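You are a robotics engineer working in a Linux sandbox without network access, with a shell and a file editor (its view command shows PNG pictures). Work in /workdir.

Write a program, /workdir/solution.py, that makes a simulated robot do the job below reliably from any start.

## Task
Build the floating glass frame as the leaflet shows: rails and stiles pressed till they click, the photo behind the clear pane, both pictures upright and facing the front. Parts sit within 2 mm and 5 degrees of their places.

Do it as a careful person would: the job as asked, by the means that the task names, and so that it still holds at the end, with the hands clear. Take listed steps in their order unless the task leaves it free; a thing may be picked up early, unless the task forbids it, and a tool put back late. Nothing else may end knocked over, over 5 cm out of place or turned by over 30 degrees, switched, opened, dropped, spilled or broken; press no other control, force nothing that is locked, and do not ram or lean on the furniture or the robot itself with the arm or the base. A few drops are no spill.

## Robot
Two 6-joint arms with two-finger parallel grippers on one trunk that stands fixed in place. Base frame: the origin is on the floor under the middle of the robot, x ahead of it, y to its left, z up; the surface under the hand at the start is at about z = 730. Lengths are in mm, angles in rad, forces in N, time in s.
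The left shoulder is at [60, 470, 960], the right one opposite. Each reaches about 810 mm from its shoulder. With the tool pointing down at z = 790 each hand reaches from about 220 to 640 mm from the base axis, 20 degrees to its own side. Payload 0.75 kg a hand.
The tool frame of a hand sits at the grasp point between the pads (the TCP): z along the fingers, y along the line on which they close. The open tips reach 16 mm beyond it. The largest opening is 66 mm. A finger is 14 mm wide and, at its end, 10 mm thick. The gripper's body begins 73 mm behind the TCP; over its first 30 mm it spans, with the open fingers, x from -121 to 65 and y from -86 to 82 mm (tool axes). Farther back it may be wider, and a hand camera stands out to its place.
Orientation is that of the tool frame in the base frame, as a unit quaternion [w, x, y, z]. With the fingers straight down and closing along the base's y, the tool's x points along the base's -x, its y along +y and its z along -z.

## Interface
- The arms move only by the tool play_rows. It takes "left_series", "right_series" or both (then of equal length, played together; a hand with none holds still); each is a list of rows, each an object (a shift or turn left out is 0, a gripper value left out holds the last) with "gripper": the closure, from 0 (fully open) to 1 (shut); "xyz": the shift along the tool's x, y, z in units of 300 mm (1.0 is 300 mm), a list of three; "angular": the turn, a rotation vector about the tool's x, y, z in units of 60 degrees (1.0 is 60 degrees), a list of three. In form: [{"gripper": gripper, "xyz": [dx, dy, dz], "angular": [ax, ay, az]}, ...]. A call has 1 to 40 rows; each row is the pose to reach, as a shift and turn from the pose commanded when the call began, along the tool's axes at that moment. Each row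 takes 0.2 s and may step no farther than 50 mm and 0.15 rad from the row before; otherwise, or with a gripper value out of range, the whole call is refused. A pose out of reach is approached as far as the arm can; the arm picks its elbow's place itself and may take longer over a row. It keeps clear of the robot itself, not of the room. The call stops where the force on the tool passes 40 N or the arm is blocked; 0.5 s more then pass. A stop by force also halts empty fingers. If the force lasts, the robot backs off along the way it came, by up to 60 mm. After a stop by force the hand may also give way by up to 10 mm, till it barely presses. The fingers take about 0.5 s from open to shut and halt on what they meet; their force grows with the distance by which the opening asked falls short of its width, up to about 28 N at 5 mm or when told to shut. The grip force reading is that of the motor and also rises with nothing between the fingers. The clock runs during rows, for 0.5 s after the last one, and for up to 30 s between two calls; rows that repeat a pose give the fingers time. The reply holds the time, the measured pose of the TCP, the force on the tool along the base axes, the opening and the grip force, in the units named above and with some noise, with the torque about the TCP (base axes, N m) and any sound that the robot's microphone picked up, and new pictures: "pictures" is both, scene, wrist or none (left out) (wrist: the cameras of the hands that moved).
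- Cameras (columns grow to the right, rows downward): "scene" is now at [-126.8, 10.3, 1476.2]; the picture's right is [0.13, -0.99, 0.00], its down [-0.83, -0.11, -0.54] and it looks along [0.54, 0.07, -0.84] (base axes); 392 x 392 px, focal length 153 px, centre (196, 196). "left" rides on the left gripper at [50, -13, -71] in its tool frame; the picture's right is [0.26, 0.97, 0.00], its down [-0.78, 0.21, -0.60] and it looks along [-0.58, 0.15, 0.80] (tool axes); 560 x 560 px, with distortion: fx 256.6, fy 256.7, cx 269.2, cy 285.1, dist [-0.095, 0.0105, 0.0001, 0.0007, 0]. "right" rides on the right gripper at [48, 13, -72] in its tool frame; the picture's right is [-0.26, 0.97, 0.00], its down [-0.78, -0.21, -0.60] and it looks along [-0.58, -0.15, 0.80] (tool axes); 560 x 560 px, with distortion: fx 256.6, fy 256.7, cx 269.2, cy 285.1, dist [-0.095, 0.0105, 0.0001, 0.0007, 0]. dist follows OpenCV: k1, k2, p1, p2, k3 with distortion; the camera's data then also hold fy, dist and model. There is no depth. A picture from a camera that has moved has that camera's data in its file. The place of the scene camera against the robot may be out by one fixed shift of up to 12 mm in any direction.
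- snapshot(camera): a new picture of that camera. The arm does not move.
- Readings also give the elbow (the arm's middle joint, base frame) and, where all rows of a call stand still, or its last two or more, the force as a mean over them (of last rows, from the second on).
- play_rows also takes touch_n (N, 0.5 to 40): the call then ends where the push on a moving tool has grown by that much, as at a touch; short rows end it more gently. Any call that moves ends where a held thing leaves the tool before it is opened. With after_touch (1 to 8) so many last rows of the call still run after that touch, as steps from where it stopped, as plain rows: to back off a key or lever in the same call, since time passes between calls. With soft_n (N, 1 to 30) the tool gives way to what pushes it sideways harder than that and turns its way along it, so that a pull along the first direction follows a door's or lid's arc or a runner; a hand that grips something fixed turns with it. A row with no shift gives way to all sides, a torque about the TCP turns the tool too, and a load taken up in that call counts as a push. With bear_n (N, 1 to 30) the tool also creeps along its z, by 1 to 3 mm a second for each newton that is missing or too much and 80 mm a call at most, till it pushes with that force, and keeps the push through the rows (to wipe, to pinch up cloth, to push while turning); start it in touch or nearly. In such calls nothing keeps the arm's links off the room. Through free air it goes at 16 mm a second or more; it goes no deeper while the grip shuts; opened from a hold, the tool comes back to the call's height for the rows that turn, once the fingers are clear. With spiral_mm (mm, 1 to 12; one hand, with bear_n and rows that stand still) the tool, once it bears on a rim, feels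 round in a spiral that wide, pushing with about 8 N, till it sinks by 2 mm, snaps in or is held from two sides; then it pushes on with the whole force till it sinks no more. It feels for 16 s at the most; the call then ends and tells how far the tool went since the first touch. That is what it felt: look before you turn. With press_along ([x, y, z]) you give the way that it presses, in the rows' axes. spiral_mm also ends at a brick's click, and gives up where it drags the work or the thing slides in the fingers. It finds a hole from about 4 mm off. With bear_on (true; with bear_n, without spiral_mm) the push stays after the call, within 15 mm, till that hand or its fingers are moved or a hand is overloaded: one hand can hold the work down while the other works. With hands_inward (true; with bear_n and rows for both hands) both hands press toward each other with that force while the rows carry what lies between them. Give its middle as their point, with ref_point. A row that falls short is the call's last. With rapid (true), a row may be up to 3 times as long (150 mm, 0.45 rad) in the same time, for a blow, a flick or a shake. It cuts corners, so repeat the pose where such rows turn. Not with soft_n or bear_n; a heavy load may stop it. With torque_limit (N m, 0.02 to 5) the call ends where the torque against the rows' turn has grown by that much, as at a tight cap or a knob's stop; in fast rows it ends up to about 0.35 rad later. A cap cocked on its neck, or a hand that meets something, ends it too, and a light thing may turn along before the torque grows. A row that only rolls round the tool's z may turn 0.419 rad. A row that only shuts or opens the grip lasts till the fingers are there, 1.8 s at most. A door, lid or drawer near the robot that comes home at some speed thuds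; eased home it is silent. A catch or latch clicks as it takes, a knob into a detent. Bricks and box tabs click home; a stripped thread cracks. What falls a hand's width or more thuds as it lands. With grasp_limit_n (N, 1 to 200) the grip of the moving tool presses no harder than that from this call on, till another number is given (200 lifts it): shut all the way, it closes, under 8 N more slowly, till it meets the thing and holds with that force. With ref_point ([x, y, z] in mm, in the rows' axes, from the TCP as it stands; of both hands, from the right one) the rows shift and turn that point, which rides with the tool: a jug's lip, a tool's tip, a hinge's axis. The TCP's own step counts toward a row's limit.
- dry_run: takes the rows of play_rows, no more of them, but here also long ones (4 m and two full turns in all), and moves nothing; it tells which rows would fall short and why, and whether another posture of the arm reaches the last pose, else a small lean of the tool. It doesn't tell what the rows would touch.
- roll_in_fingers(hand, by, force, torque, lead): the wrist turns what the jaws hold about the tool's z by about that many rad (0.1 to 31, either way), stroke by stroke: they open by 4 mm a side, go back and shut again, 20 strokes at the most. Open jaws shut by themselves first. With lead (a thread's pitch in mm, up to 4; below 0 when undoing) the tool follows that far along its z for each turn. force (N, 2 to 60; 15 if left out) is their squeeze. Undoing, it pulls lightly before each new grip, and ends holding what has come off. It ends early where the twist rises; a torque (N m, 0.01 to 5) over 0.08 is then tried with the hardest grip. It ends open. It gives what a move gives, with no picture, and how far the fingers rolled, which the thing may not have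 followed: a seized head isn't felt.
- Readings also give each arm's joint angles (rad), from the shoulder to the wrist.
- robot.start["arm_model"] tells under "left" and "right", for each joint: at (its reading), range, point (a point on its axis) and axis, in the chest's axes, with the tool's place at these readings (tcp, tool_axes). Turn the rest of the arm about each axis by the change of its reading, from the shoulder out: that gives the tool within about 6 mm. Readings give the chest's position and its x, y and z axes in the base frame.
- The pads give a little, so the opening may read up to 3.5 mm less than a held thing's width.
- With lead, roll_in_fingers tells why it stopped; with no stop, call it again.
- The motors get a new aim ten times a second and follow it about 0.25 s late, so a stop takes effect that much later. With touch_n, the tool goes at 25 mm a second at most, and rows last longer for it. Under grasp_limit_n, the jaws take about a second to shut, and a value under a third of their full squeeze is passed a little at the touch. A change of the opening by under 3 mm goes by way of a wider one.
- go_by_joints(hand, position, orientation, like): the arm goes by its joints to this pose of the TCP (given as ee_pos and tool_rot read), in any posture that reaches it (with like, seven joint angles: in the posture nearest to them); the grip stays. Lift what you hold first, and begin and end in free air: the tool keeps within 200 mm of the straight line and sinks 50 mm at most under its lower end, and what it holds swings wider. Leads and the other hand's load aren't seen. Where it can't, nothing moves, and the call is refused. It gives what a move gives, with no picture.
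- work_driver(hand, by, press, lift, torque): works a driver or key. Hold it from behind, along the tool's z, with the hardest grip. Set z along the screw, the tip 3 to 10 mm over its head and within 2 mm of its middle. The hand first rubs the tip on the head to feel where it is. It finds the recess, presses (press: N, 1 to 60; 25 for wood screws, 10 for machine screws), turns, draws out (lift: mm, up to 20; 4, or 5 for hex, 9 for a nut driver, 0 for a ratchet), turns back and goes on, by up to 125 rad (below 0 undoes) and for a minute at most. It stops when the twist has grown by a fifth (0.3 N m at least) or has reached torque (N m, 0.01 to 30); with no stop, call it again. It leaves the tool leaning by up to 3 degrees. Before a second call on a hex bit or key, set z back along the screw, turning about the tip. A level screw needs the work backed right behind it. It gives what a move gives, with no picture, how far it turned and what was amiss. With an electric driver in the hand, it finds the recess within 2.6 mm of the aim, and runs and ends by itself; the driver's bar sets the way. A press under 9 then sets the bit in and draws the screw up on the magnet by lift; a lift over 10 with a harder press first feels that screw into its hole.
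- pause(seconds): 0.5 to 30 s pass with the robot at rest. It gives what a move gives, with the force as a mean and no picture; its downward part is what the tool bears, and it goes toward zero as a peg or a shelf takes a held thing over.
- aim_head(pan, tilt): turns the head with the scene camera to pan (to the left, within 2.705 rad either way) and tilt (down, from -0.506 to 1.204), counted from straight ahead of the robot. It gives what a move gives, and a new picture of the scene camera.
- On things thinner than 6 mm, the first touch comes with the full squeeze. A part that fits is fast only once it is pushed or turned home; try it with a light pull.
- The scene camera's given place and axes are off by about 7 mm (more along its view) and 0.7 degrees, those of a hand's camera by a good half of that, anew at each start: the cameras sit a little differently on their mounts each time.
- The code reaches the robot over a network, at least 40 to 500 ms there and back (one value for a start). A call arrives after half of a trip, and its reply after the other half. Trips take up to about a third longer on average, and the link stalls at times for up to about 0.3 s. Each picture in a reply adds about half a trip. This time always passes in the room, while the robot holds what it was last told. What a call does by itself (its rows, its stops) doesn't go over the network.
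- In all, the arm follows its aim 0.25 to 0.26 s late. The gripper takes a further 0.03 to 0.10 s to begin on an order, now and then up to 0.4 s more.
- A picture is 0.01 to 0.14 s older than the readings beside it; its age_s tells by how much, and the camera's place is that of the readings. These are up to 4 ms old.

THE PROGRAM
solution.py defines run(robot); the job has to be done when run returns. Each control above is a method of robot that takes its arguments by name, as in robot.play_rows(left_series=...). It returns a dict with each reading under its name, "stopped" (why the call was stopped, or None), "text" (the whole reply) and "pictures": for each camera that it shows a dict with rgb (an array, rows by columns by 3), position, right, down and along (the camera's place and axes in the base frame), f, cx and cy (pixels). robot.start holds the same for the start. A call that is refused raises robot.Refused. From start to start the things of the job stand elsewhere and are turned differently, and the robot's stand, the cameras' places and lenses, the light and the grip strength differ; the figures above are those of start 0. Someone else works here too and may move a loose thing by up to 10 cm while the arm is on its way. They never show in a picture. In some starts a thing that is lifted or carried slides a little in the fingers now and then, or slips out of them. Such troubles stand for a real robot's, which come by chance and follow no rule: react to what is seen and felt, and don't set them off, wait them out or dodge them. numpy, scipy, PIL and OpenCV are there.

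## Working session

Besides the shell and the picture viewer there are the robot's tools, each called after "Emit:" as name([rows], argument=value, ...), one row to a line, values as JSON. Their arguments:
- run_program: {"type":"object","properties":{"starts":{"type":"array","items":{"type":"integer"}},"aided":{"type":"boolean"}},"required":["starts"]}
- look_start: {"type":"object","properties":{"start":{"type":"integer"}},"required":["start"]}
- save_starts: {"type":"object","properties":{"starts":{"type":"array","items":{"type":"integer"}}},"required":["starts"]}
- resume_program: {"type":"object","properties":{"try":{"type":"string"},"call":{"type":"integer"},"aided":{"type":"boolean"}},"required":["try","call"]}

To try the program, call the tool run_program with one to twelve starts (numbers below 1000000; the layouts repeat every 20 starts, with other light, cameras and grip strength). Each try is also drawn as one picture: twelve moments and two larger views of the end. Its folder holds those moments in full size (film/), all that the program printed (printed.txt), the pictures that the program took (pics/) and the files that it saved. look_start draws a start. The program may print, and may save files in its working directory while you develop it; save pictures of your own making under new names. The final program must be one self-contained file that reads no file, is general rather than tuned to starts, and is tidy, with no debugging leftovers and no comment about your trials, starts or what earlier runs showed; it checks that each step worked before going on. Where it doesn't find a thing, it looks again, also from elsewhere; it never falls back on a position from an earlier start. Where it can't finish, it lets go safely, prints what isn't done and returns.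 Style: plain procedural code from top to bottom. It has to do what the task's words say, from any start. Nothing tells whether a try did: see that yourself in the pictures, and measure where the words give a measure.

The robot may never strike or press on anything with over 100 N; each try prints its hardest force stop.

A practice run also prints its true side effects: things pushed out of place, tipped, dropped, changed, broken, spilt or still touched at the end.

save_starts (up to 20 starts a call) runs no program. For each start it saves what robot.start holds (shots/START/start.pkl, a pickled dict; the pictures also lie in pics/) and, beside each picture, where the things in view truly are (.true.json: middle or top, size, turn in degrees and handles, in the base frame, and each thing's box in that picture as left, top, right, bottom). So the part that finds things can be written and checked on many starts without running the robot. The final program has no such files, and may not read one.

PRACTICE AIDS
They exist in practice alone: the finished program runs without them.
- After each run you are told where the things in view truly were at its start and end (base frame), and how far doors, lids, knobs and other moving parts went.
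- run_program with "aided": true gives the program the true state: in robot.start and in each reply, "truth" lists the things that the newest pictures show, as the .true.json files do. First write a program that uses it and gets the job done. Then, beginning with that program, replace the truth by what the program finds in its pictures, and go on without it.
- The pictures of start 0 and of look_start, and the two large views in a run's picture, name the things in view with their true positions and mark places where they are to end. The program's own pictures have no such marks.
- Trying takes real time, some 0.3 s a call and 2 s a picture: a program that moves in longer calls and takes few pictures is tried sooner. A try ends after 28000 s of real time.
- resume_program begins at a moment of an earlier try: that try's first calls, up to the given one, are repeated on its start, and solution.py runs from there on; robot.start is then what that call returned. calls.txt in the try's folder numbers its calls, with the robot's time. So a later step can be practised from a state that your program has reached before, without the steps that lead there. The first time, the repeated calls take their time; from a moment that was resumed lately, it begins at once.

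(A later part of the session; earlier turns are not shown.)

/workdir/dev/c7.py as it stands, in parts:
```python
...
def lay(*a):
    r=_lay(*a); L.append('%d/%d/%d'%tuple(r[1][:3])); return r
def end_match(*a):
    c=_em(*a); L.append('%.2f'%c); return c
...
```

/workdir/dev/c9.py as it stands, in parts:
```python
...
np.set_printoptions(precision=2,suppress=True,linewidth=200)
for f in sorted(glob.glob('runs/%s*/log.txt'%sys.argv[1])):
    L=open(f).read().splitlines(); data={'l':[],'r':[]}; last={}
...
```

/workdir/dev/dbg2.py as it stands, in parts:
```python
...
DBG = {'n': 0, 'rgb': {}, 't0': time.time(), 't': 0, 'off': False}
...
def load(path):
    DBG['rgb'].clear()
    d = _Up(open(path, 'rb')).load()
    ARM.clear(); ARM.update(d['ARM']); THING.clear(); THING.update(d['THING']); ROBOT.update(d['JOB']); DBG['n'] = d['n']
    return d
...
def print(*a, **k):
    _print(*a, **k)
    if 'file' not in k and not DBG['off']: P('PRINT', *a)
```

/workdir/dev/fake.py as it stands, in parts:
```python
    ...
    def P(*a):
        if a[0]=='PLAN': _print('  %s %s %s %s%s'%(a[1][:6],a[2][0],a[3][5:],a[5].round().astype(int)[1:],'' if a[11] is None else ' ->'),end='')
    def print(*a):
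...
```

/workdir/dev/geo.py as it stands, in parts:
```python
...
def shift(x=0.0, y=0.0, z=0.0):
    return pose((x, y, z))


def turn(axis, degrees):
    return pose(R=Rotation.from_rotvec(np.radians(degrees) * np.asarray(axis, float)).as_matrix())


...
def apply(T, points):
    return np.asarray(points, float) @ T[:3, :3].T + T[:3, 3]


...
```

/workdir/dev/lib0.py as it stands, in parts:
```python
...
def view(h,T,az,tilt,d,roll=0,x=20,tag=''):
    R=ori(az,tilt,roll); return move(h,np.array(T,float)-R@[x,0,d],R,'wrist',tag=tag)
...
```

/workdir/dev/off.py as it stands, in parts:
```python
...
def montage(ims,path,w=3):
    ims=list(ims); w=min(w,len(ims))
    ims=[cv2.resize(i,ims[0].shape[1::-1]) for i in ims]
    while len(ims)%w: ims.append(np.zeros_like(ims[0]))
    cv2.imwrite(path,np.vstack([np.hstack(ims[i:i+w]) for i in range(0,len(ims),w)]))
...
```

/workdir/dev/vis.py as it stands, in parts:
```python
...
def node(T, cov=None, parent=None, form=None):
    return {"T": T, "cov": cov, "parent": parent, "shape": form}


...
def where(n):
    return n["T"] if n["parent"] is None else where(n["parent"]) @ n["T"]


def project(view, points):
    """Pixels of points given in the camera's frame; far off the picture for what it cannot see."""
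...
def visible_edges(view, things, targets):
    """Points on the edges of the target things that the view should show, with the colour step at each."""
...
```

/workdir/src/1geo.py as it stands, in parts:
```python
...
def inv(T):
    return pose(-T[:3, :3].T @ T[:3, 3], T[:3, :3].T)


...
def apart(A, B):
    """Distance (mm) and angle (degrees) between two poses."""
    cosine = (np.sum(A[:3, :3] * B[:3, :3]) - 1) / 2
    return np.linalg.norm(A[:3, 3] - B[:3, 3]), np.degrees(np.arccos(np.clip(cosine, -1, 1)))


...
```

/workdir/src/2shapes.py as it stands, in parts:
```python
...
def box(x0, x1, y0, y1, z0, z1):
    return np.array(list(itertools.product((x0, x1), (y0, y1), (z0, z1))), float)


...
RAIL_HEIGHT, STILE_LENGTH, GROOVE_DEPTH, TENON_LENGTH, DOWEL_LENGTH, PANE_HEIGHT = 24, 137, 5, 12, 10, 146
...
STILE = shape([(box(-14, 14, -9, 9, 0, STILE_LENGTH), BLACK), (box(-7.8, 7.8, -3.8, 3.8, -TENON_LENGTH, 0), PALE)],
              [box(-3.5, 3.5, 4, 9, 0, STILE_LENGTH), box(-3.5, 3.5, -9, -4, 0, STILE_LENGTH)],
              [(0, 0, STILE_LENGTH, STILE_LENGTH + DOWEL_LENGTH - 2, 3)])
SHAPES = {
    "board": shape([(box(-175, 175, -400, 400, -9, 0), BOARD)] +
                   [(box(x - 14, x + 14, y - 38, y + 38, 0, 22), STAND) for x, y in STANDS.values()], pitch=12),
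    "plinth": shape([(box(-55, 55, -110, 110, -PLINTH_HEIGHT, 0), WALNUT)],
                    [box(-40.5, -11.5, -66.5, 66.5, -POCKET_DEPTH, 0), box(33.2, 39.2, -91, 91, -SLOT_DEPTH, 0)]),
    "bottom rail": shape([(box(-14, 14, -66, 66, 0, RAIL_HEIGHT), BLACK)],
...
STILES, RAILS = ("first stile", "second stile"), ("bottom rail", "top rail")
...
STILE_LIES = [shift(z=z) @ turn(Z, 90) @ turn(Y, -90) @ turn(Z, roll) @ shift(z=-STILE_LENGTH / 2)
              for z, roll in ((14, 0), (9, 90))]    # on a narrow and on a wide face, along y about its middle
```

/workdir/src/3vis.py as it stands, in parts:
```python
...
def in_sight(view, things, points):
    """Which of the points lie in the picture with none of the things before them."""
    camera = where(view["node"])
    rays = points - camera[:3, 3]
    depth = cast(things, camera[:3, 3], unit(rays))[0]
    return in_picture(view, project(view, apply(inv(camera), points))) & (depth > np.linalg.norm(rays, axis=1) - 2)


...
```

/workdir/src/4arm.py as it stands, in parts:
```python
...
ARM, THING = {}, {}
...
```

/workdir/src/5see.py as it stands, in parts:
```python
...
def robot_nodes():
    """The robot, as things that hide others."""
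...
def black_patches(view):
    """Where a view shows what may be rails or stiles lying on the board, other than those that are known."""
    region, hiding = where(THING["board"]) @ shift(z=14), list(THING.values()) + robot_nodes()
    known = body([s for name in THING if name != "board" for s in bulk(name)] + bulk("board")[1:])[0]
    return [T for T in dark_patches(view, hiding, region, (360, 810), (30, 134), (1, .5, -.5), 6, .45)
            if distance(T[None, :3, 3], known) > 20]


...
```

View /workdir/pics/a.png

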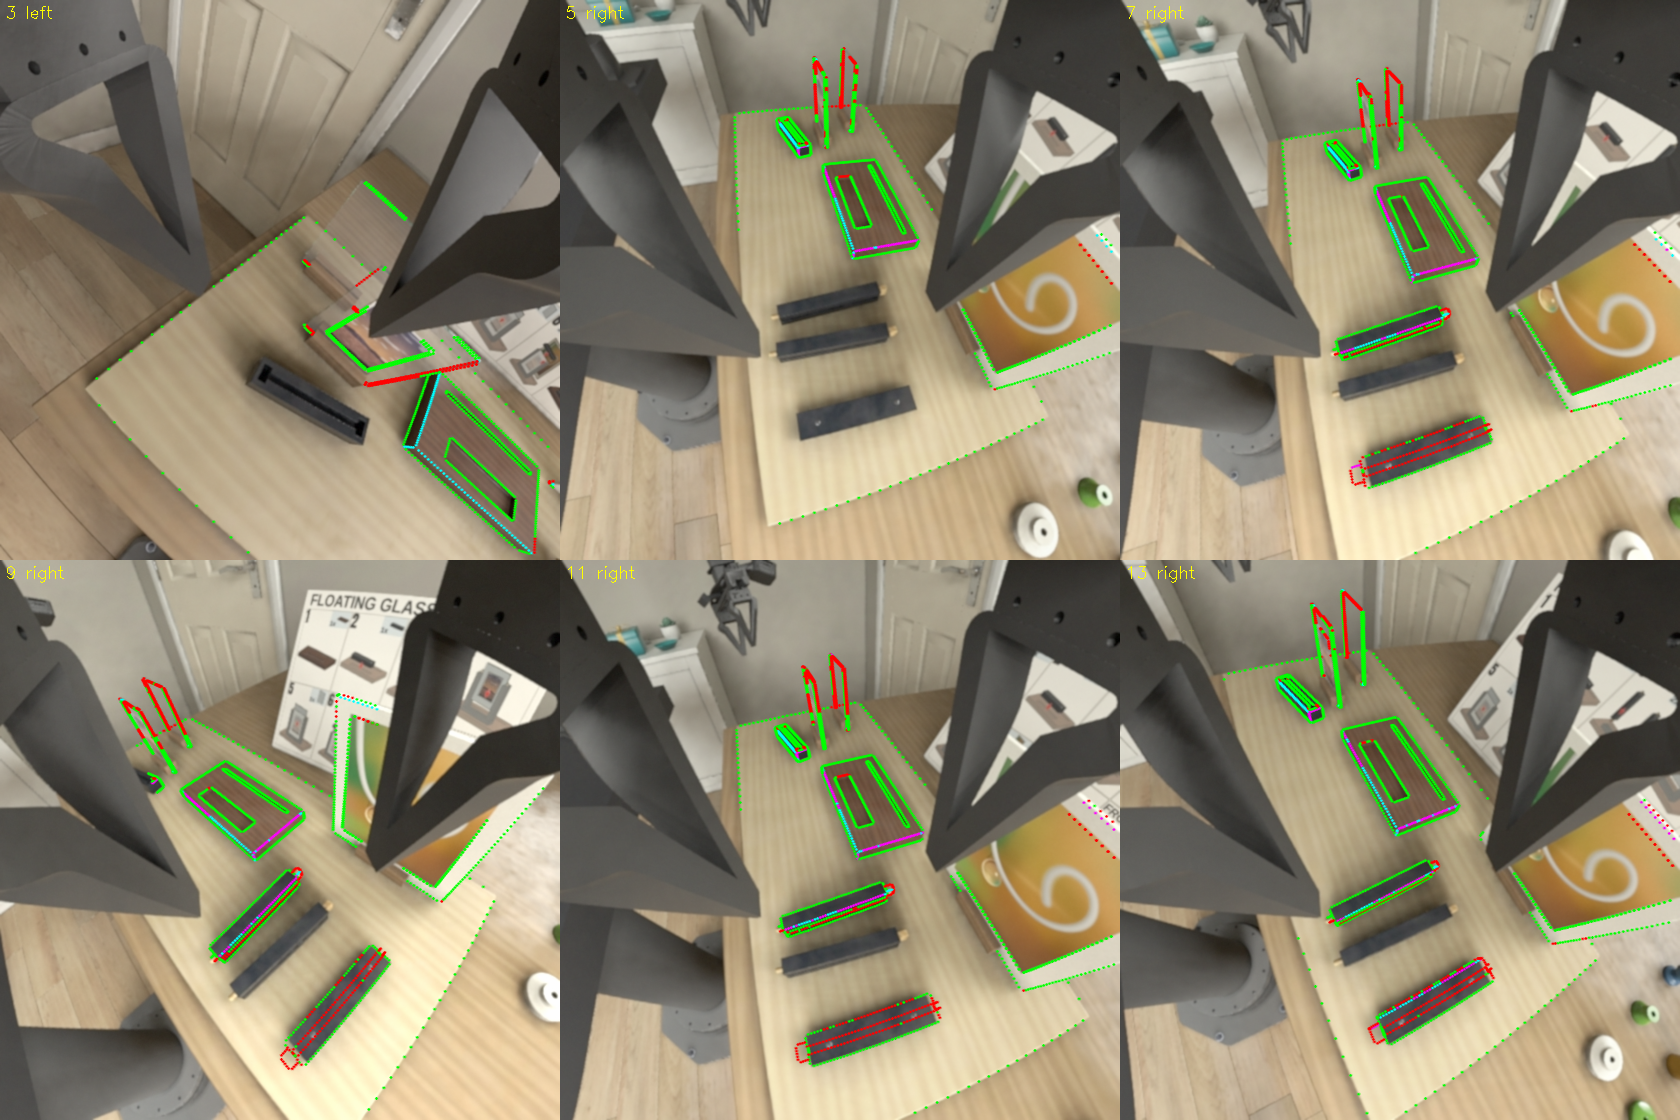

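```bash
cd /workdir; cat > dev/g2.py <<'E'
exec(open('dev/off.py').read()); exec(open('dev/dbg2.py').read()); DBG['off']=True
import glob
ims=[]
for f in sorted(glob.glob('runs/024_start46/seen_*.pkl'))[-3:]:
    d=load(f); v=ARM['left']['view']; C=where(v['node']); W=where(THING['top rail'])
    pts=apply(W,np.stack([*np.meshgrid(np.arange(-70,70,.1),np.arange(-17,17,.1))][::-1]+[np.zeros((340,1400))],2).reshape(-1,3))
    px=project(v,apply(inv(C),pts)).reshape(340,1400,2).astype(np.float32)
    im=cv2.remap(v['image']-12,px,None,cv2.INTER_CUBIC); im=(255*np.clip(im/120,0,1)**.6).astype(np.uint8)[...,::-1].copy()
    for y in range(-70,70,5): cv2.line(im,(700+y*10,0),(700+y*10,8+8*(y%10==0)),(0,255,255))
    for y in range(-15,16,5): cv2.line(im,(0,170+y*10),(10,170+y*10),(0,255,255))
    print(apply(inv(W),C[:3,3])); ims.append(im)
cv2.imwrite('pics/a.png',np.vstack(ims))
E
python dev/g2.py
```

```text
[   2.83   43.84 -160.69]
[  -2.68  -69.25 -135.43]
[   3.77  -43.65 -139.49]
```

View /workdir/pics/a.png

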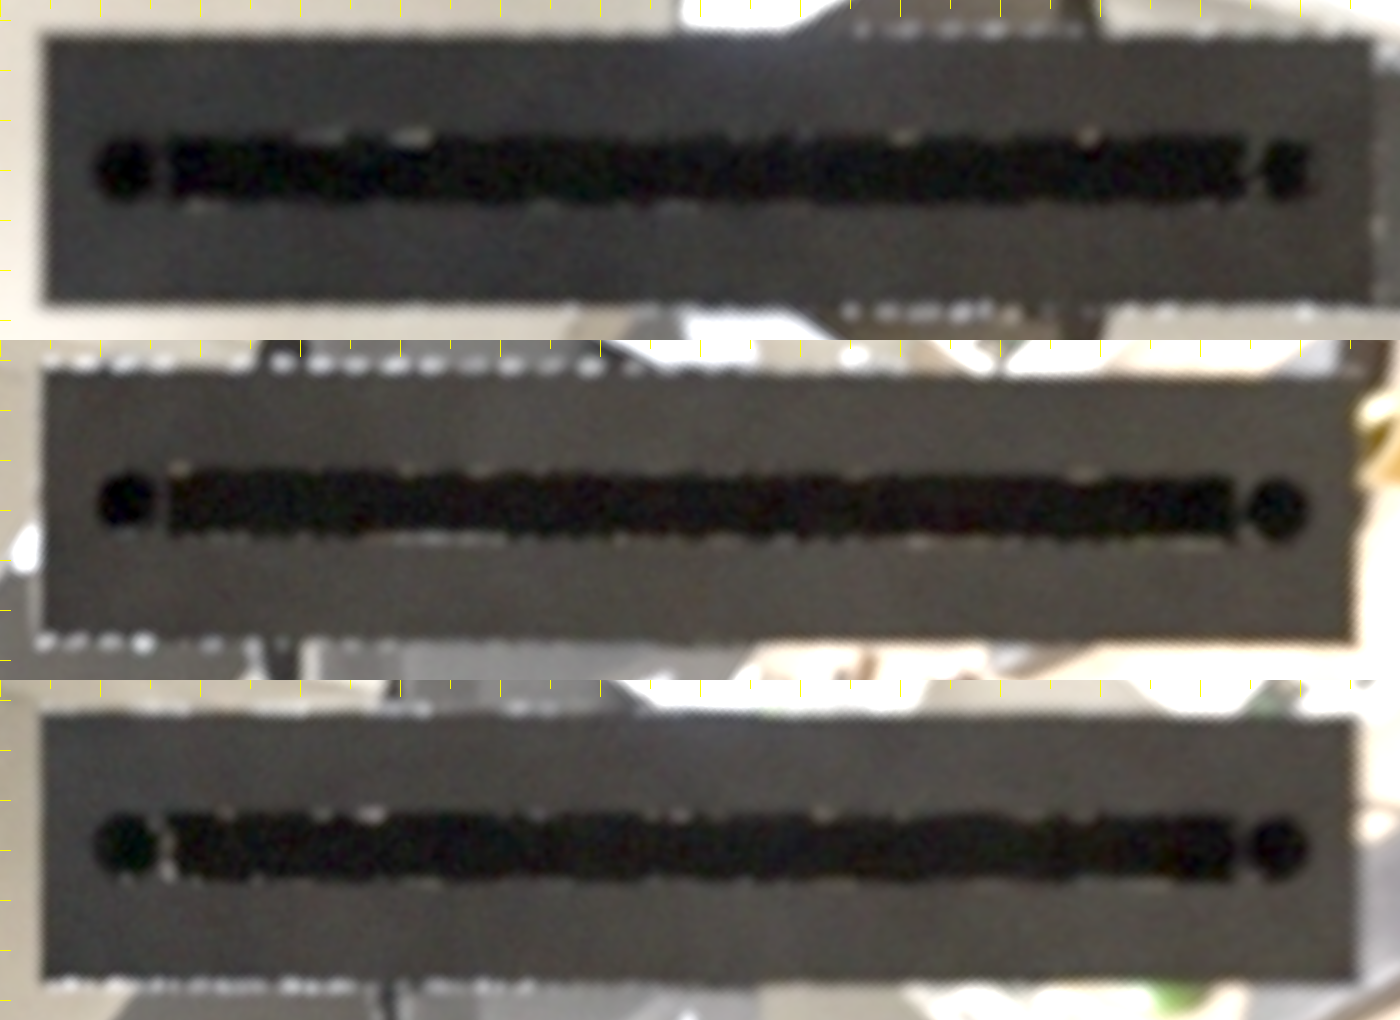

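```bash
cd /workdir; ./lq 023_start46 553 620; echo; ./lq 023_start48 399 493
```

```text
[553] l 6 F 7.5 -7.1 0.5  R low [0.3 -0.7 14.2] z [14.3 14.5 14.6] rot [-0. 0.6 -0.4]
 HOVER 4 moves low [-0.3 0.1 15.6] high [-0.2 0. 16.1]
 R low [-0.3 0. 15.4] z [15.5 16. 16.1] rot [0.3 0.1 -0.1]
[562] l 8 F -1.2 0.9 -3.2  FOOT low [0.2 0.7 6.8] high [-0. 0.6 6.9]
[563] l 4 F 3.0 -1.6 -1.0  FOOT low [0.3 0.5 7.] high [0.8 0.4 7.4]
 RESULT probe True
[564] l 8 F 0.6 0.9 1.8  FOOT low [0.3 0.2 3.3] high [1. 0.1 3.7]
 R low [0.8 -0. 3.2] z [3.2 3.4 3.4] rot [0.1 0.1 0.1]
 RESULT enter True
[567] l 9 F 1.9 -1.5 11.7 ['heard: snap']  FOOT low [0.4 0.1 0.5] high [0.9 0.2 1.2]
 R low [0.2 -0.1 1.2] z [1.4 2.6 2.8] rot [0.6 0.5 0.2]
 RESULT push_home True
[570] l 3 F 4.5 -2.4 7.9 [571] l 1 F 4.0 -2.0 1.4 [572] l 7 F 1.9 -1.7 -1.0  RESULT let_go None
 DONE top rail [-0.06 0.28 1.4 0.43 0.25 -0.12] clicks 4
 CHECKPOINT in top rail
 PRINT The top rail is in its place.
 PLAN backdrop right cost 3.5 pad [0. -80. 190.] dir [0. 0.97 -0.26] camx [-0. -0.26 -0.97] stop None 0.7s
[575] r 1 F 0.2 1.1 0.9 [576] r 20 F -0.1 -0.3 0.3 [578] r 3 F 4.8 -0.2 -0.9 [579] r 6 F 2.4 -0.1 0.1 [581] r 1 F -4.2 0.4 0.2 [582] r 8 F 2.0 0.5 -2.6  CHECKPOINT held b
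[584] l 20 F 2.6 -0.4 1.7 [585] r 15 F 2.0 0.7 -0.1 [586] l 1 F 1.1 0.2 -0.4 [587] l 18 F -2.8 1.9 -0.2  R [1.4 -0.4 34.5] z [34.5 48.4 48.4] rot [4.4 -0.2 -1.6]
 RESULT carry_over None
[590] r 5 F 1.3 0.1 -0.9  R [-0.6 5.2 24.1] z [24.1 36.9 36.9] rot [4.1 0.1 0.3]
 HOVER 1 moves low [-0.1 4.2 17.3] high [-0. 3.8 30.]
 R [-0. 4.8 16.9] z [16.9 30.8 30.8] rot [4.4 0.1 -0.]
[596] r 6 F -3.0 -3.2 -0.1  FOOT low [-0.4 3.6 13.2] high [-1.1 3.1 25.9]
[597] r 5 F 3.9 0.3 -1.7  FOOT low [-0.3 3.8 9.8] high [-0.2 3.3 22.5]
 RESULT probe True
[598] r 15 F -4.3 -2.4 0.1  FOOT low [-1.2 -1.6 4.1] high [-1.1 -1.6 5.]
 R [0.1 -0.2 3.6] z [3.6 6. 6.] rot [0.8 0. 0.1]
 RESULT enter True
[601] r 9 F -2.6 -2.8 3.6  FOOT low [-0. -0.8 0.9] high [0.3 -0.8 1.4]
 R [0.5 -0.4 1.9] z [1.9 1.9 1.9] rot [0. -0.5 0.2]
[604] r 4 F -4.8 -5.1 3.6  FOOT low [0.6 0.2 1.8] high [0.3 0.2 2.4]
 R [0.5 -0.2 1.9] z [2. 2.1 2.2] rot [0.1 -0.4 0.2]
[607] r 9 F -1.7 -2.6 5.1  FOOT low [0.6 0. 1.6] high [0.6 0. 2.]
 R [0. -0.4 1.2] z [1.2 1.9 1.9] rot [-0.2 -0.5 0.2]
[610] r 9 F 2.8 1.0 6.5  FOOT low [0.6 0.5 2.2] high [0.6 0.5 2.4]
 R [-0. -0. 1.5] z [1.5 2.2 2.2] rot [-0.2 -0.4 0.2]
 RESULT push_home True
[613] r 3 F 0.4 -0.2 0.0  R [0. -0.1 1.5] z [1.5 2. 2.] rot [-0.2 -0.4 0.2]
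 TOP -1.1
[616] r 3 F -3.3 -3.1 -1.8 [617] r 1 F -3.5 -2.0 -0.3 [618] r 7 F 5.7 2.9 -1.9  RESULT let_go None
 TOP 0.3
 DONE backdrop [0.24 -0.2 1.11 -0.08 0.01 0.14] clicks 4
 CHECKPOINT in backdrop
 PRINT The backdrop is in its place.

[399] l 5 F 2.2 -1.9 1.0  R low [0.5 2.8 20.7] z [20.8 21.3 21.3] rot [0.2 0.2 -0.1]
 HOVER 6 moves low [-0. 0. 12.5] high [-0.3 0.1 12.7]
 R low [-0.1 -0.3 12.7] z [12.7 13.3 13.3] rot [-0.2 0. 0.2]
[410] l 6 F 3.4 -1.6 2.4  FOOT low [-0.3 -0.8 10.4] high [-0.3 -0.8 10.5]
[411] l 5 F -1.5 0.9 -1.0  FOOT low [-0.2 -0.3 8.9] high [-0.3 -0.2 9.1]
 HOVER 2 moves low [-0.2 0.4 16.] high [-0.1 0.4 16.4]
[415] l 8 F -3.3 2.3 -0.6  FOOT low [0.5 -0.6 8.] high [1. -0.4 8.1]
[416] l 5 F 3.0 -2.1 0.5  FOOT low [0.3 -0.6 5.] high [0.1 -0.6 5.7]
 RESULT probe True
[417] l 8 F 1.3 -0.3 3.8  FOOT low [-0.4 -0.5 3.] high [-0.6 -0.6 3.4]
 R low [0.1 0. 2.9] z [3. 3.3 3.5] rot [0.2 0.3 0.1]
 RESULT enter True
[420] l 9 F 2.4 -0.5 10.6 ['heard: snap']  FOOT low [0.6 0. 1.1] high [0.3 -0. 1.4]
 R low [0.2 0.2 1.1] z [1.4 2.1 2.5] rot [0.5 0.7 -0.2]
 RESULT push_home True
[423] l 3 F -3.2 2.4 -5.2 [424] l 1 F 0.0 -0.4 0.1 [425] l 7 F 4.2 -4.2 0.4  RESULT let_go None
 DONE top rail [0.34 0.34 1.08 0.3 0.24 -0.04] clicks 4
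 CHECKPOINT in top rail
 PRINT The top rail is in its place.
 PLAN backdrop right cost 2.8 pad [0. -45. 203.] dir [0. 0.87 -0.5] camx [-0. -0.5 -0.87] stop None 0.9s
[428] r 1 F 1.8 1.3 0.7 [429] r 19 F -6.1 -1.1 -0.7 [431] r 3 F -0.4 0.0 -0.1 [432] r 6 F -4.1 -0.2 -0.4 [434] r 3 F -3.8 -0.4 0.3 [435] r 1 F -1.0 0.6 0.2 [436] r 8 F -2
[438] l 19 F 3.8 -0.4 1.8 [439] r 14 F -2.4 -2.3 -1.9 [440] l 1 F 1.9 -1.6 2.5 [441] l 31 F 1.4 -0.3 1.2  R [1.5 4.9 45.4] z [45.4 57.4 57.4] rot [3.8 -0.3 0.2]
 RESULT carry_over None
[444] r 7 F -0.1 1.0 -2.2  R [1.6 6.2 26.6] z [26.6 40. 40.] rot [4.3 -0.2 0.]
 HOVER 1 moves low [0.3 5.3 19.1] high [-0.2 4.8 32.5]
 R [0.7 4.9 19.3] z [19.3 32.7 32.7] rot [4.3 -0.1 0.2]
 HOVER 4 moves low [0.3 4.4 18.] high [0.4 3.9 31.1]
 R [0.5 4.4 18.] z [18. 31.1 31.1] rot [4.2 -0. 0.]
[456] r 7 F 2.6 3.0 -0.6  FOOT low [0.2 4.7 13.1] high [0.5 4.3 25.8]
[457] r 5 F 1.3 0.8 -1.3  FOOT low [0.1 5.9 13.3] high [0. 5.4 26.7]
 HOVER 2 moves low [-0.4 4.7 18.1] high [-0.4 4.3 31.]
[461] r 7 F 0.7 -0.3 -1.0  FOOT low [-1.3 3.9 14.4] high [-1.1 3.5 26.7]
[462] r 5 F -2.2 -2.8 -1.2  FOOT low [-0.8 2.9 12.4] high [0.1 2.5 24.4]
[463] r 5 F 0.4 1.9 -2.4  R [0.2 1.7 19.4] z [19.4 31.3 31.3] rot [3.8 -0.3 -0.1]
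 HOVER 2 moves low [-0.1 5.9 17.7] high [-0.9 5.4 30.9]
[468] r 7 F 0.3 -1.0 -0.8  FOOT low [-0.3 3.1 11.2] high [-1. 2.7 23.]
[469] r 4 F 0.4 1.8 -0.3  FOOT low [-0.4 4.2 9.7] high [-0.9 3.8 22.1]
 RESULT probe True
[470] r 15 F -8.1 -7.4 1.7  FOOT low [0.5 -3. 2.7] high [0.3 -3. 3.3]
 R [-0.3 -0.3 2.4] z [2.5 5.5 5.5] rot [1. 0.6 -0.1]
 RESULT enter True
[473] r 9 F -6.8 -6.2 5.2  FOOT low [-0.5 -0.1 2.3] high [-0.7 -0.1 3.]
 R [-0.2 -0.1 2.4] z [2.4 3.2 3.2] rot [0.2 0.1 -0.]
[476] r 4 F -3.5 -3.6 5.0  FOOT low [-0.3 -0.3 2.3] high [-0.6 -0.3 2.5]
 R [-0.2 0.1 2.2] z [2.2 2.6 2.6] rot [0.1 0.2 -0.1]
[479] r 9 F -7.4 -6.6 6.9  FOOT low [-0.1 1.5 1.9] high [0. 1.5 3.1]
 R [-0.2 0.2 2.3] z [2.3 2.3 2.3] rot [-0. 0.1 0.1]
[482] r 9 F 3.2 2.8 8.1  FOOT low [-0.3 2.2 2.1] high [-0.9 2.2 3.5]
 R [-0.4 0.3 2.4] z [2.4 2.4 2.4] rot [-0. -0. 0.1]
 RESULT push_home True
[485] r 3 F 3.7 3.8 2.5  R [-0.4 0.1 2.3] z [2.3 2.5 2.5] rot [-0.1 0. 0.1]
 TOP -0.1
[488] r 3 F -6.9 -5.0 -1.3 [489] r 1 F -2.6 -2.9 0.4 [490] r 7 F 5.2 4.8 -0.2 [491] r 5 F 0.4 1.8 -1.0  RESULT let_go None
 TOP 0.5
 DONE backdrop [-0.08 -0.37 1.32 0.13 0.15 -0.03] clicks 4
 CHECKPOINT in backdrop
 PRINT The backdrop is in its place.
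```

```bash
cd /workdir; cat > dev/st2.py <<'E'
# where the plinth slides: st2.py RUNGLOB
import re,sys,glob,numpy as np
for r in sorted(glob.glob('runs/'+sys.argv[1])):
    last=None; ph=''; out=[]; F=''
    for l in open(r+'/log.txt'):
        m=re.search(r'BEGIN (\w+) (\w+)',l)
        if m: ph=m[1][:5]+' '+m[2][:3]
        m=re.search(r'\] +([lr]) (\d+) .* F (\[.*?\])',l)
        if m: F=m[1]+m[2]+m[3].replace(' ','')
        m=re.search(r'^\[(\d+).*REL .*plinth \[(.*?)\]',l)
        if m:
            p=np.array(m[2].split(),float)
            if last is not None and np.linalg.norm(p-last)>2.5: out.append('%s %s %s %s'%(m[1],ph,(p-last).round().astype(int),F))
            last=p
    print(r[-7:],'; '.join(out))
E
python dev/st2.py '023*'; ./lq 023_start48 20 75 | grep -v PLAN
```

```text
start40 53 enter bot [-2  2] l21[-2.7,1.1,6.8]; 116 enter fir [-3  4] l21[-5.5,5.1,7.1]; 166 enter sec [-2 -2] r21[-4.3,-6.0,6.7]
start41 42 enter bot [-3  0] l21[-5.7,3.9,5.9]
start42 
start43 34 enter bot [-5  3] l21[-5.7,7.7,14.0]; 37 enter bot [-5  2] l21[-2.3,3.0,15.1]
start44 
start46 
start48 33 enter bot [-4  2] l21[-4.7,3.1,13.3]; 36 enter bot [-3  2] l21[-0.4,-0.6,14.7]; 39 enter bot [-4  5] l21[-6.2,3.5,16.2]; 55 enter bot [-4  2] l21[0.8,-1.3,7.1]; 137 carry sec [7 3] r20[1.0,1.6,-1.0]
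start50 37 enter bot [-3  1] l21[-10.6,10.1,12.9]; 40 enter bot [-5  2] l21[-9.5,8.7,10.6]
start51 
start54 52 enter bot [-3 -2] r21[-2.6,-4.6,7.1]; 98 enter fir [-3 -2] r21[-7.2,-8.3,7.3]
start57 31 enter bot [-3  2] l21[-5.9,5.5,8.0]; 164 probe pho [-2  4] l15[-3.7,2.8,-1.9]; 194 probe pho [-2  3] l15[-5.4,4.6,-4.7]; 197 probe pho [-2  4] l15[-1.3,0.9,-4.2]; 212 probe pho [-2  3] l15[-3.7,2.8,-3.9]; 215 probe pho [-1  3] l15[-5.7,2.9,-5.4]; 233 probe pho [-1  2] l15[-1.2,1.4,-3.0]
start59 
[20] l 28 F 0.2 0.9 0.6 [21] r 16 F 1.0 2.0 0.9  R low [3.8 -5.1 33.4] z [35.4 36.2 38.2] rot [-0.9 -5.7 -0.2]
 RESULT carry_over None
[24] l 6 F -2.5 1.8 -0.3  R low [1.5 -2.8 16.3] z [18.2 18.7 20.7] rot [-0.9 -5.1 -0.3]
 HOVER 1 moves low [4.1 -5.5 11.3] high [4.2 -5.3 16.6]
 R low [4.1 -5.5 11.3] z [13.7 14.1 16.5] rot [-1.2 -4.9 0.2]
[30] l 5 F 0.9 -0.7 4.3  FOOT low [3.4 -3. 4.7] high [2.9 -3.1 9.1]
[31] l 21 F -4.7 3.1 13.3  FOOT low [-3.7 1.7 2.] high [-4.3 1.8 2.6]
 R low [0.2 -1.5 -0.3] z [-0.2 6.2 6.4] rot [-2.8 0.3 0.1]
[34] l 21 F -0.4 -0.6 14.7  FOOT low [0.4 3.1 5.9] high [0.5 3.1 6.7]
 R low [4.1 0.3 6.] z [6.1 6.7 6.8] rot [0.1 -1.5 0.4]
[37] l 21 F -6.2 3.5 16.2  FOOT low [-3.1 4.2 5.7] high [-2.9 4.1 6.9]
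 R low [0.1 0. 6.7] z [6.7 7.2 7.2] rot [0. -1. -1.1]
 RESULT enter False
[40] l 3 F 1.3 -1.0 5.8 [41] l 5 F 1.6 -1.4 -1.4  R low [3.4 1.8 17.5] z [17.6 18. 18.1] rot [0.2 0.2 0.1]
[44] l 7 F 2.0 -0.9 -2.3  R low [4. -3.3 16.8] z [19.2 19.5 21.9] rot [-1. -5.6 -0.2]
 HOVER 3 moves low [1.7 -4.2 10.9] high [1.3 -4.2 15.9]
 R low [1.8 -4.2 11.] z [13.4 13.5 15.8] rot [-1.1 -4.7 -0.1]
[52] l 5 F 0.5 -0.3 4.7  FOOT low [1.5 -3.7 4.5] high [1.4 -3.6 9.2]
[53] l 21 F 0.8 -1.3 7.1  FOOT low [-4.6 3. 0.8] high [-4.9 3. 1.6]
 R low [-0.4 0.2 -0.3] z [0.2 2.3 2.8] rot [-1.1 -1. 0.1]
 RESULT enter True
[56] l 9 F -4.4 2.0 3.6 ['heard: snap']  FOOT low [-1.3 0.7 -0.4] high [-1.2 0.7 0.]
 R low [-0.3 -0.2 -0.1] z [0. 0.1 0.3] rot [0.1 0.2 -0.]
 RESULT push_home True
[59] l 3 F -1.0 1.1 0.0 [60] l 1 F -1.7 0.7 1.2 [61] l 7 F 2.5 -2.1 -1.1  RESULT let_go None
 DONE bottom rail [-0.1 -0.04 0.04 0.05 0.17 0.01] clicks 1
 CHECKPOINT in bottom rail
 PRINT The bottom rail is in its place.
[64] l 1 F -1.8 2.3 -2.3 [65] r 21 F 3.2 -1.6 1.3 [66] l 21 F 1.6 -3.6 -0.6 [68] l 3 F -0.5 0.4 0.1 [69] l 6 F -1.6 2.9 1.1 [71] l 3 F 0.3 1.2 0.0 [72] l 3 F -1.0 3.8 -0.
```

```bash
cd /workdir; cat dev/c7.py; cat > dev/g3.py <<'E'
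# identify statistics on all search looks: g3.py RUNGLOB
exec(open('dev/off.py').read()); exec(open('dev/dbg2.py').read()); DBG['off']=True
import glob,re
for r in sorted(glob.glob('runs/'+sys.argv[1])):
    n=int(open(r+'/states.txt').readline().split()[0]) if os.path.exists(r+'/states.txt') else 8
    for f in sorted(glob.glob(r+'/seen_*.pkl'))[:4]:
        if int(f[-7:-4])>n: break
        d=load(f); view=ARM[d['hands'][0]]['view']
        for k in RAILS+STILES: THING.pop(k,None)
        others=list(THING.values())+robot_nodes()
        for patch in black_patches(view):
            dist=apart(where(view['node']),patch)[0]
            if dist>400 or in_sight(view, others, apply(patch, box(-10, 10, -74, 74, 0, 10))).sum() < 7: continue
            p=apply(inv(where(THING['plinth'])),patch[:3,3]); out='%s %s %s y=%4.0f d=%3.0f '%(r[-2:],f[-7:-4],'B' if p[1]>0 else 'T' if p[1]<-275 else 'S',p[1],dist)
            for nm,form,lie in (('bot',SHAPES['bottom rail'],np.eye(4)),('top',SHAPES['top rail'],np.eye(4)),('s0',STILE,STILE_LIES[0]),('s1',STILE,STILE_LIES[1])):
                part,c=lay(view,others,patch,form,lie); out+=' %s %3d/%3d/%3d'%(nm,*c[:3])
                if form is STILE:
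                    fl=node(part["T"] @ shift(z=STILE_LENGTH) @ turn(Y, 180), part["cov"], form=STILE)
                    out+=' %.2f %.2f'%tuple(end_match(view,g,others) for g in (part,fl))
            print(out,flush=True)
E
(python dev/g3.py '023_start4*' > /tmp/g3a.txt 2>&1 & python dev/g3.py '023_start5*' > /tmp/g3b.txt 2>&1; wait); cat /tmp/g3a.txt /tmp/g3b.txt | sort -k3,3 -s | awk '$3!="B"' | cut -c1-130 | head -90
```

```text
# identification offline over the search views of runs: c7.py RUNGLOB [keep]
exec(open('dev/off.py').read()); exec(open('dev/dbg2.py').read()); DBG['off']=True
import glob,collections
_lay=lay;_em=end_match; L=[]
def lay(*a):
    r=_lay(*a); L.append('%d/%d/%d'%tuple(r[1][:3])); return r
def end_match(*a):
    c=_em(*a); L.append('%.2f'%c); return c
tot=collections.Counter()
for r in sorted(glob.glob('runs/'+sys.argv[1])):
  try: last=int([l for l in open(r+'/states.txt') if 'found' in l][0].split()[0])
  except Exception: last=14
  for f in sorted(glob.glob(r+'/seen_*.pkl')):
    if int(f[-7:-4])>last: break
    d=load(f); v=ARM[d['hands'][0]]['view']
    for n,t in THING.items(): t['shape']=SHAPES[n]
    if len(sys.argv)<3:
        for n in STILES+RAILS: THING.pop(n,None)
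    for p in black_patches(v):
        if apart(where(v['node']),p)[0]>400: continue
        L.clear(); t=time.time(); res=identify(v,p); xy=(inv(where(THING['plinth']))@p)[:2,3]
        true='bottom' if xy[1]>150 else 'top' if xy[1]<-275 else 'first' if xy[1]<-150 else '?'
        got=res[0].split()[0].replace('second','first') if res else None
        tot[true,got if L else 'hidden']+=1
        if L and got!=true: print(r[5:],f[-7:-4],d['hands'][0][0],xy.round(),true,got,L,'%.1fs'%(time.time()-t))
print(tot)
40 007 S y=-182 d=337  bot  60/ 98/175 top  86/108/108 s0 107/107/167 1.53 0.71 s1  96/124/224 1.11 0.82
40 007 S y=-234 d=325  bot  68/123/209 top  72/104/104 s0 118/122/193 1.51 0.94 s1  90/134/227 1.05 0.97
41 007 S y=-234 d=314  bot  72/123/206 top  73/103/103 s0  83/ 90/178 1.57 0.68 s1  90/125/221 1.14 1.04
41 009 S y=-234 d=330  bot  52/ 68/158 top  49/ 56/ 56 s0  95/125/189 0.90 0.25 s1  93/139/160 0.81 0.77
41 009 S y=-178 d=329  bot  73/ 97/159 top  50/ 58/ 58 s0  96/ 96/108 1.66 0.64 s1  71/ 97/165 0.76 1.13
42 005 S y=-182 d=358  bot  78/141/214 top  56/ 95/ 95 s0 116/117/186 1.53 0.68 s1  75/127/224 0.93 0.92
42 005 S y=-234 d=340  bot  71/131/214 top  77/108/108 s0 108/108/167 1.49 0.90 s1  87/124/224 1.12 0.75
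43 005 S y=-233 d=338  bot  86/142/215 top  69/108/108 s0 115/119/169 1.69 0.59 s1 103/148/226 0.83 0.65
43 007 S y=-181 d=322  bot 113/149/214 top  84/108/108 s0 156/164/204 1.59 0.81 s1 101/145/227 0.48 0.53
43 009 S y=-238 d=361  bot  90/148/204 top  63/108/108 s0 147/147/182 1.67 0.56 s1 107/162/224 0.87 0.90
44 005 S y=-182 d=349  bot  57/103/174 top  57/108/108 s0 104/107/175 1.39 0.59 s1  85/131/224 1.19 0.67
44 005 S y=-234 d=330  bot  53/ 98/174 top  64/108/108 s0 108/108/167 1.55 0.84 s1  81/124/224 0.97 0.57
44 007 S y=-182 d=339  bot  93/132/214 top  54/108/108 s0 111/111/171 1.51 0.71 s1  78/ 97/184 0.93 1.02
44 007 S y=-234 d=323  bot  79/135/214 top  80/108/108 s0 101/108/167 1.51 0.84 s1  97/136/226 0.99 0.79
46 005 S y=-238 d=324  bot  67/116/176 top  43/ 95/ 95 s0  97/ 97/156 1.54 0.60 s1  80/131/187 0.81 1.00
46 007 S y=-233 d=278  bot  68/133/200 top  63/ 98/ 98 s0  52/ 99/108 0.98 0.69 s1  64/126/203 1.29 0.73
46 007 S y=-181 d=284  bot 118/140/197 top  59/ 94/ 94 s0 168/170/197 1.65 0.63 s1  83/123/216 1.06 1.06
46 009 S y=-234 d=335  bot 119/148/206 top  78/103/103 s0 142/142/200 1.62 0.74 s1 128/153/221 0.84 1.00
48 009 S y=-181 d=335  bot  79/135/214 top  67/108/108 s0 110/110/170 1.64 0.77 s1  70/123/224 1.26 0.81
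48 009 S y=-233 d=322  bot 129/157/214 top  77/108/108 s0 150/150/179 1.55 0.96 s1 102/138/225 1.01 1.01
50 005 S y=-233 d=386  bot  89/145/214 top  69/ 90/ 90 s0 131/133/179 0.89 0.85 s1 101/131/222 0.65 1.52
50 007 S y=-233 d=303  bot  86/113/200 top  64/ 98/ 98 s0  61/ 61/102 1.52 0.93 s1 112/184/206 0.72 0.49
50 009 S y=-234 d=295  bot  92/137/161 top  45/ 58/ 58 s0  91/ 91/153 1.47 1.06 s1  67/ 81/164 0.92 0.90
50 009 S y=-178 d=296  bot 136/165/214 top  83/103/103 s0 154/154/199 1.52 0.80 s1 123/154/226 0.97 1.04
51 007 S y=-182 d=340  bot  80/134/215 top  85/108/108 s0 113/114/172 0.89 0.83 s1  89/122/225 1.32 0.75
51 007 S y=-234 d=332  bot  51/ 76/158 top  28/ 58/ 58 s0  93/ 93/102 0.86 0.84 s1  83/118/168 1.25 0.88
54 005 S y=-234 d=287  bot  56/ 71/159 top  51/ 58/ 58 s0  87/ 87/137 1.54 0.56 s1 123/190/204 0.77 0.58
54 005 S y=-178 d=290  bot 129/144/206 top  66/ 88/ 88 s0 144/145/199 1.68 0.65 s1 129/155/213 0.80 0.97
54 007 S y=-182 d=359  bot  96/138/214 top  60/ 94/ 94 s0 147/147/178 0.94 1.02 s1  87/146/225 1.31 0.84
57 005 S y=-237 d=342  bot  87/126/178 top  64/ 94/ 94 s0  94/ 94/155 1.33 1.07 s1  94/131/191 1.14 0.98
57 007 S y=-181 d=342  bot 119/153/214 top  76/108/108 s0 107/107/167 1.64 0.89 s1 101/137/224 0.91 1.03
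57 007 S y=-233 d=331  bot 106/143/214 top  86/108/108 s0 146/149/205 1.53 0.87 s1 100/137/227 1.25 1.14
59 005 S y=-237 d=328  bot  73/133/202 top  64/104/104 s0 109/109/165 1.37 0.88 s1  98/141/221 0.97 0.77
59 007 S y=-181 d=290  bot  94/114/194 top  71/108/108 s0 152/152/205 0.88 0.65 s1 103/134/225 1.20 0.80
59 007 S y=-233 d=285  bot  97/118/200 top  73/ 98/ 98 s0  92/103/104 0.75 0.82 s1  85/128/206 1.11 0.84
59 009 S y=-182 d=328  bot 100/137/215 top  85/108/108 s0 119/119/173 0.90 0.39 s1  90/122/186 1.66 1.32
59 009 S y=-234 d=320  bot  48/ 70/158 top  33/ 58/ 58 s0  98/ 98/104 0.67 0.83 s1  57/ 93/157 1.10 0.84
40 005 T y=-335 d=286  bot  94/105/200 top  95/ 98/ 98 s0  41/ 92/110 0.31 0.59 s1  95/110/208 0.75 0.92
41 005 T y=-318 d=339  bot  69/ 91/159 top  98/ 98/ 98 s0  47/ 55/107 0.41 0.19 s1  92/102/202 0.58 0.93
41 007 T y=-318 d=313  bot  64/112/206 top  56/103/103 s0  51/ 89/136 0.33 0.31 s1  77/119/221 0.92 1.14
41 009 T y=-318 d=349  bot  77/118/215 top 108/108/108 s0  86/147/212 0.71 0.70 s1 100/121/224 0.73 1.01
42 005 T y=-318 d=329  bot  61/107/200 top  97/ 98/ 98 s0  45/ 92/108 0.11 0.25 s1  95/108/206 0.97 1.13
43 005 T y=-305 d=329  bot  82/136/200 top  96/ 98/ 98 s0  46/ 92/112 0.20 0.24 s1  96/108/206 0.77 1.09
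43 007 T y=-305 d=331  bot  50/ 79/174 top 108/108/108 s0  70/116/166 0.45 0.72 s1  81/ 94/197 0.93 1.18
43 009 T y=-306 d=342  bot  88/115/206 top 103/103/103 s0  90/139/201 0.46 0.42 s1 105/116/217 0.57 0.93
44 005 T y=-318 d=316  bot  52/ 79/159 top  98/ 98/ 98 s0  45/ 53/108 0.36 0.18 s1  99/105/206 0.82 1.19
44 007 T y=-318 d=316  bot  37/ 76/159 top  82/ 98/ 98 s0  27/ 63/106 0.46 0.32 s1  79/107/202 0.89 1.02
46 005 T y=-318 d=312  bot 103/104/200 top  98/ 98/ 98 s0  47/ 55/107 0.21 0.20 s1 104/106/206 0.87 0.95
46 009 T y=-318 d=334  bot  57/ 96/182 top  72/ 72/ 72 s0  77/117/185 0.40 0.27 s1  73/ 75/177 0.82 0.87
48 005 T y=-317 d=336  bot  84/126/210 top 104/104/104 s0  93/145/208 0.46 0.49 s1 112/124/227 0.95 1.09
48 009 T y=-317 d=318  bot  60/ 63/158 top  58/ 58/ 58 s0  47/ 89/115 0.40 0.47 s1  63/ 72/175 1.16 1.01
50 007 T y=-317 d=315  bot  74/120/214 top 108/108/108 s0  97/146/205 0.64 0.50 s1 101/120/223 0.97 1.00
51 005 T y=-318 d=331  bot  86/119/200 top  89/ 89/ 89 s0  38/ 67/101 0.27 0.46 s1  93/100/200 0.83 1.19
54 005 T y=-314 d=320  bot  71/124/214 top 108/108/108 s0  95/148/174 0.56 0.39 s1  66/ 80/184 0.82 0.68
54 007 T y=-318 d=323  bot  99/105/198 top  98/ 98/ 98 s0  47/ 52/ 66 0.39 0.49 s1  95/111/208 1.05 0.81
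57 005 T y=-333 d=328  bot  80/113/200 top  98/ 98/ 98 s0  49/ 92/108 0.23 0.20 s1 101/109/208 0.62 0.86
57 007 T y=-333 d=334  bot  64/127/214 top  88/108/108 s0  70/133/207 0.39 0.37 s1  84/121/224 1.12 0.97
59 005 T y=-321 d=319  bot 105/107/200 top  98/ 98/ 98 s0  53/ 92/110 0.27 0.14 s1 100/108/206 0.74 1.06
59 009 T y=-318 d=323  bot  78/111/207 top 100/103/103 s0  65/102/153 0.34 0.33 s1  59/ 76/175 0.88 0.86
```

```bash
cd /workdir; cat > dev/g4.py <<'E'
exec(open('dev/off.py').read()); exec(open('dev/dbg2.py').read()); DBG['off']=True
ims=[]
for r,n in (('51',7),('54',7),('59',7),('59',9),('50',5)):
    d=load('runs/023_start%s/seen_%03d.pkl'%(r,n)); view=ARM[d['hands'][0]]['view']
    for k in RAILS+STILES: THING.pop(k,None)
    others=list(THING.values())+robot_nodes()
    for patch in black_patches(view):
        p=apply(inv(where(THING['plinth'])),patch[:3,3])
        if -260<p[1]<-150 and len(ims)<8:
            part,c=lay(view,others,patch,STILE,STILE_LIES[0]); C=where(view['node']); W=part['T']
            px=project(view,apply(inv(C),apply(W,[[0,0,68]])))[0]; S=6
            im=cv2.resize(np.clip(view['image']-12,0,255).astype(np.uint8)[...,::-1],None,fx=S,fy=S,interpolation=cv2.INTER_CUBIC)
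            for q in visible_edges(view,[part])['pixels']: cv2.circle(im,tuple(((q+.5)*S).astype(int)),1,(0,255,0),-1)
            a,b=project(view,apply(inv(C),apply(W,[[0,0,0],[0,0,137]]))); ang=np.degrees(np.arctan2(*(b-a)[::-1]))
            M=cv2.getRotationMatrix2D(tuple((a+b)/2*S),ang,1); M[:,2]+=np.array([450,130])-(a+b)/2*S
            im=cv2.warpAffine(im,M,(900,260)); fl=node(part["T"] @ shift(z=STILE_LENGTH) @ turn(Y, 180), part["cov"], form=STILE)
            cv2.putText(im,'%s %d %.2f %.2f'%(r,n,*(end_match(view,g,others) for g in (part,fl))),(5,20),0,.6,(0,0,255),2); ims.append(im)
montage(ims,'pics/a.png',2)
E
python dev/g4.py
```

```text
(no output)
```

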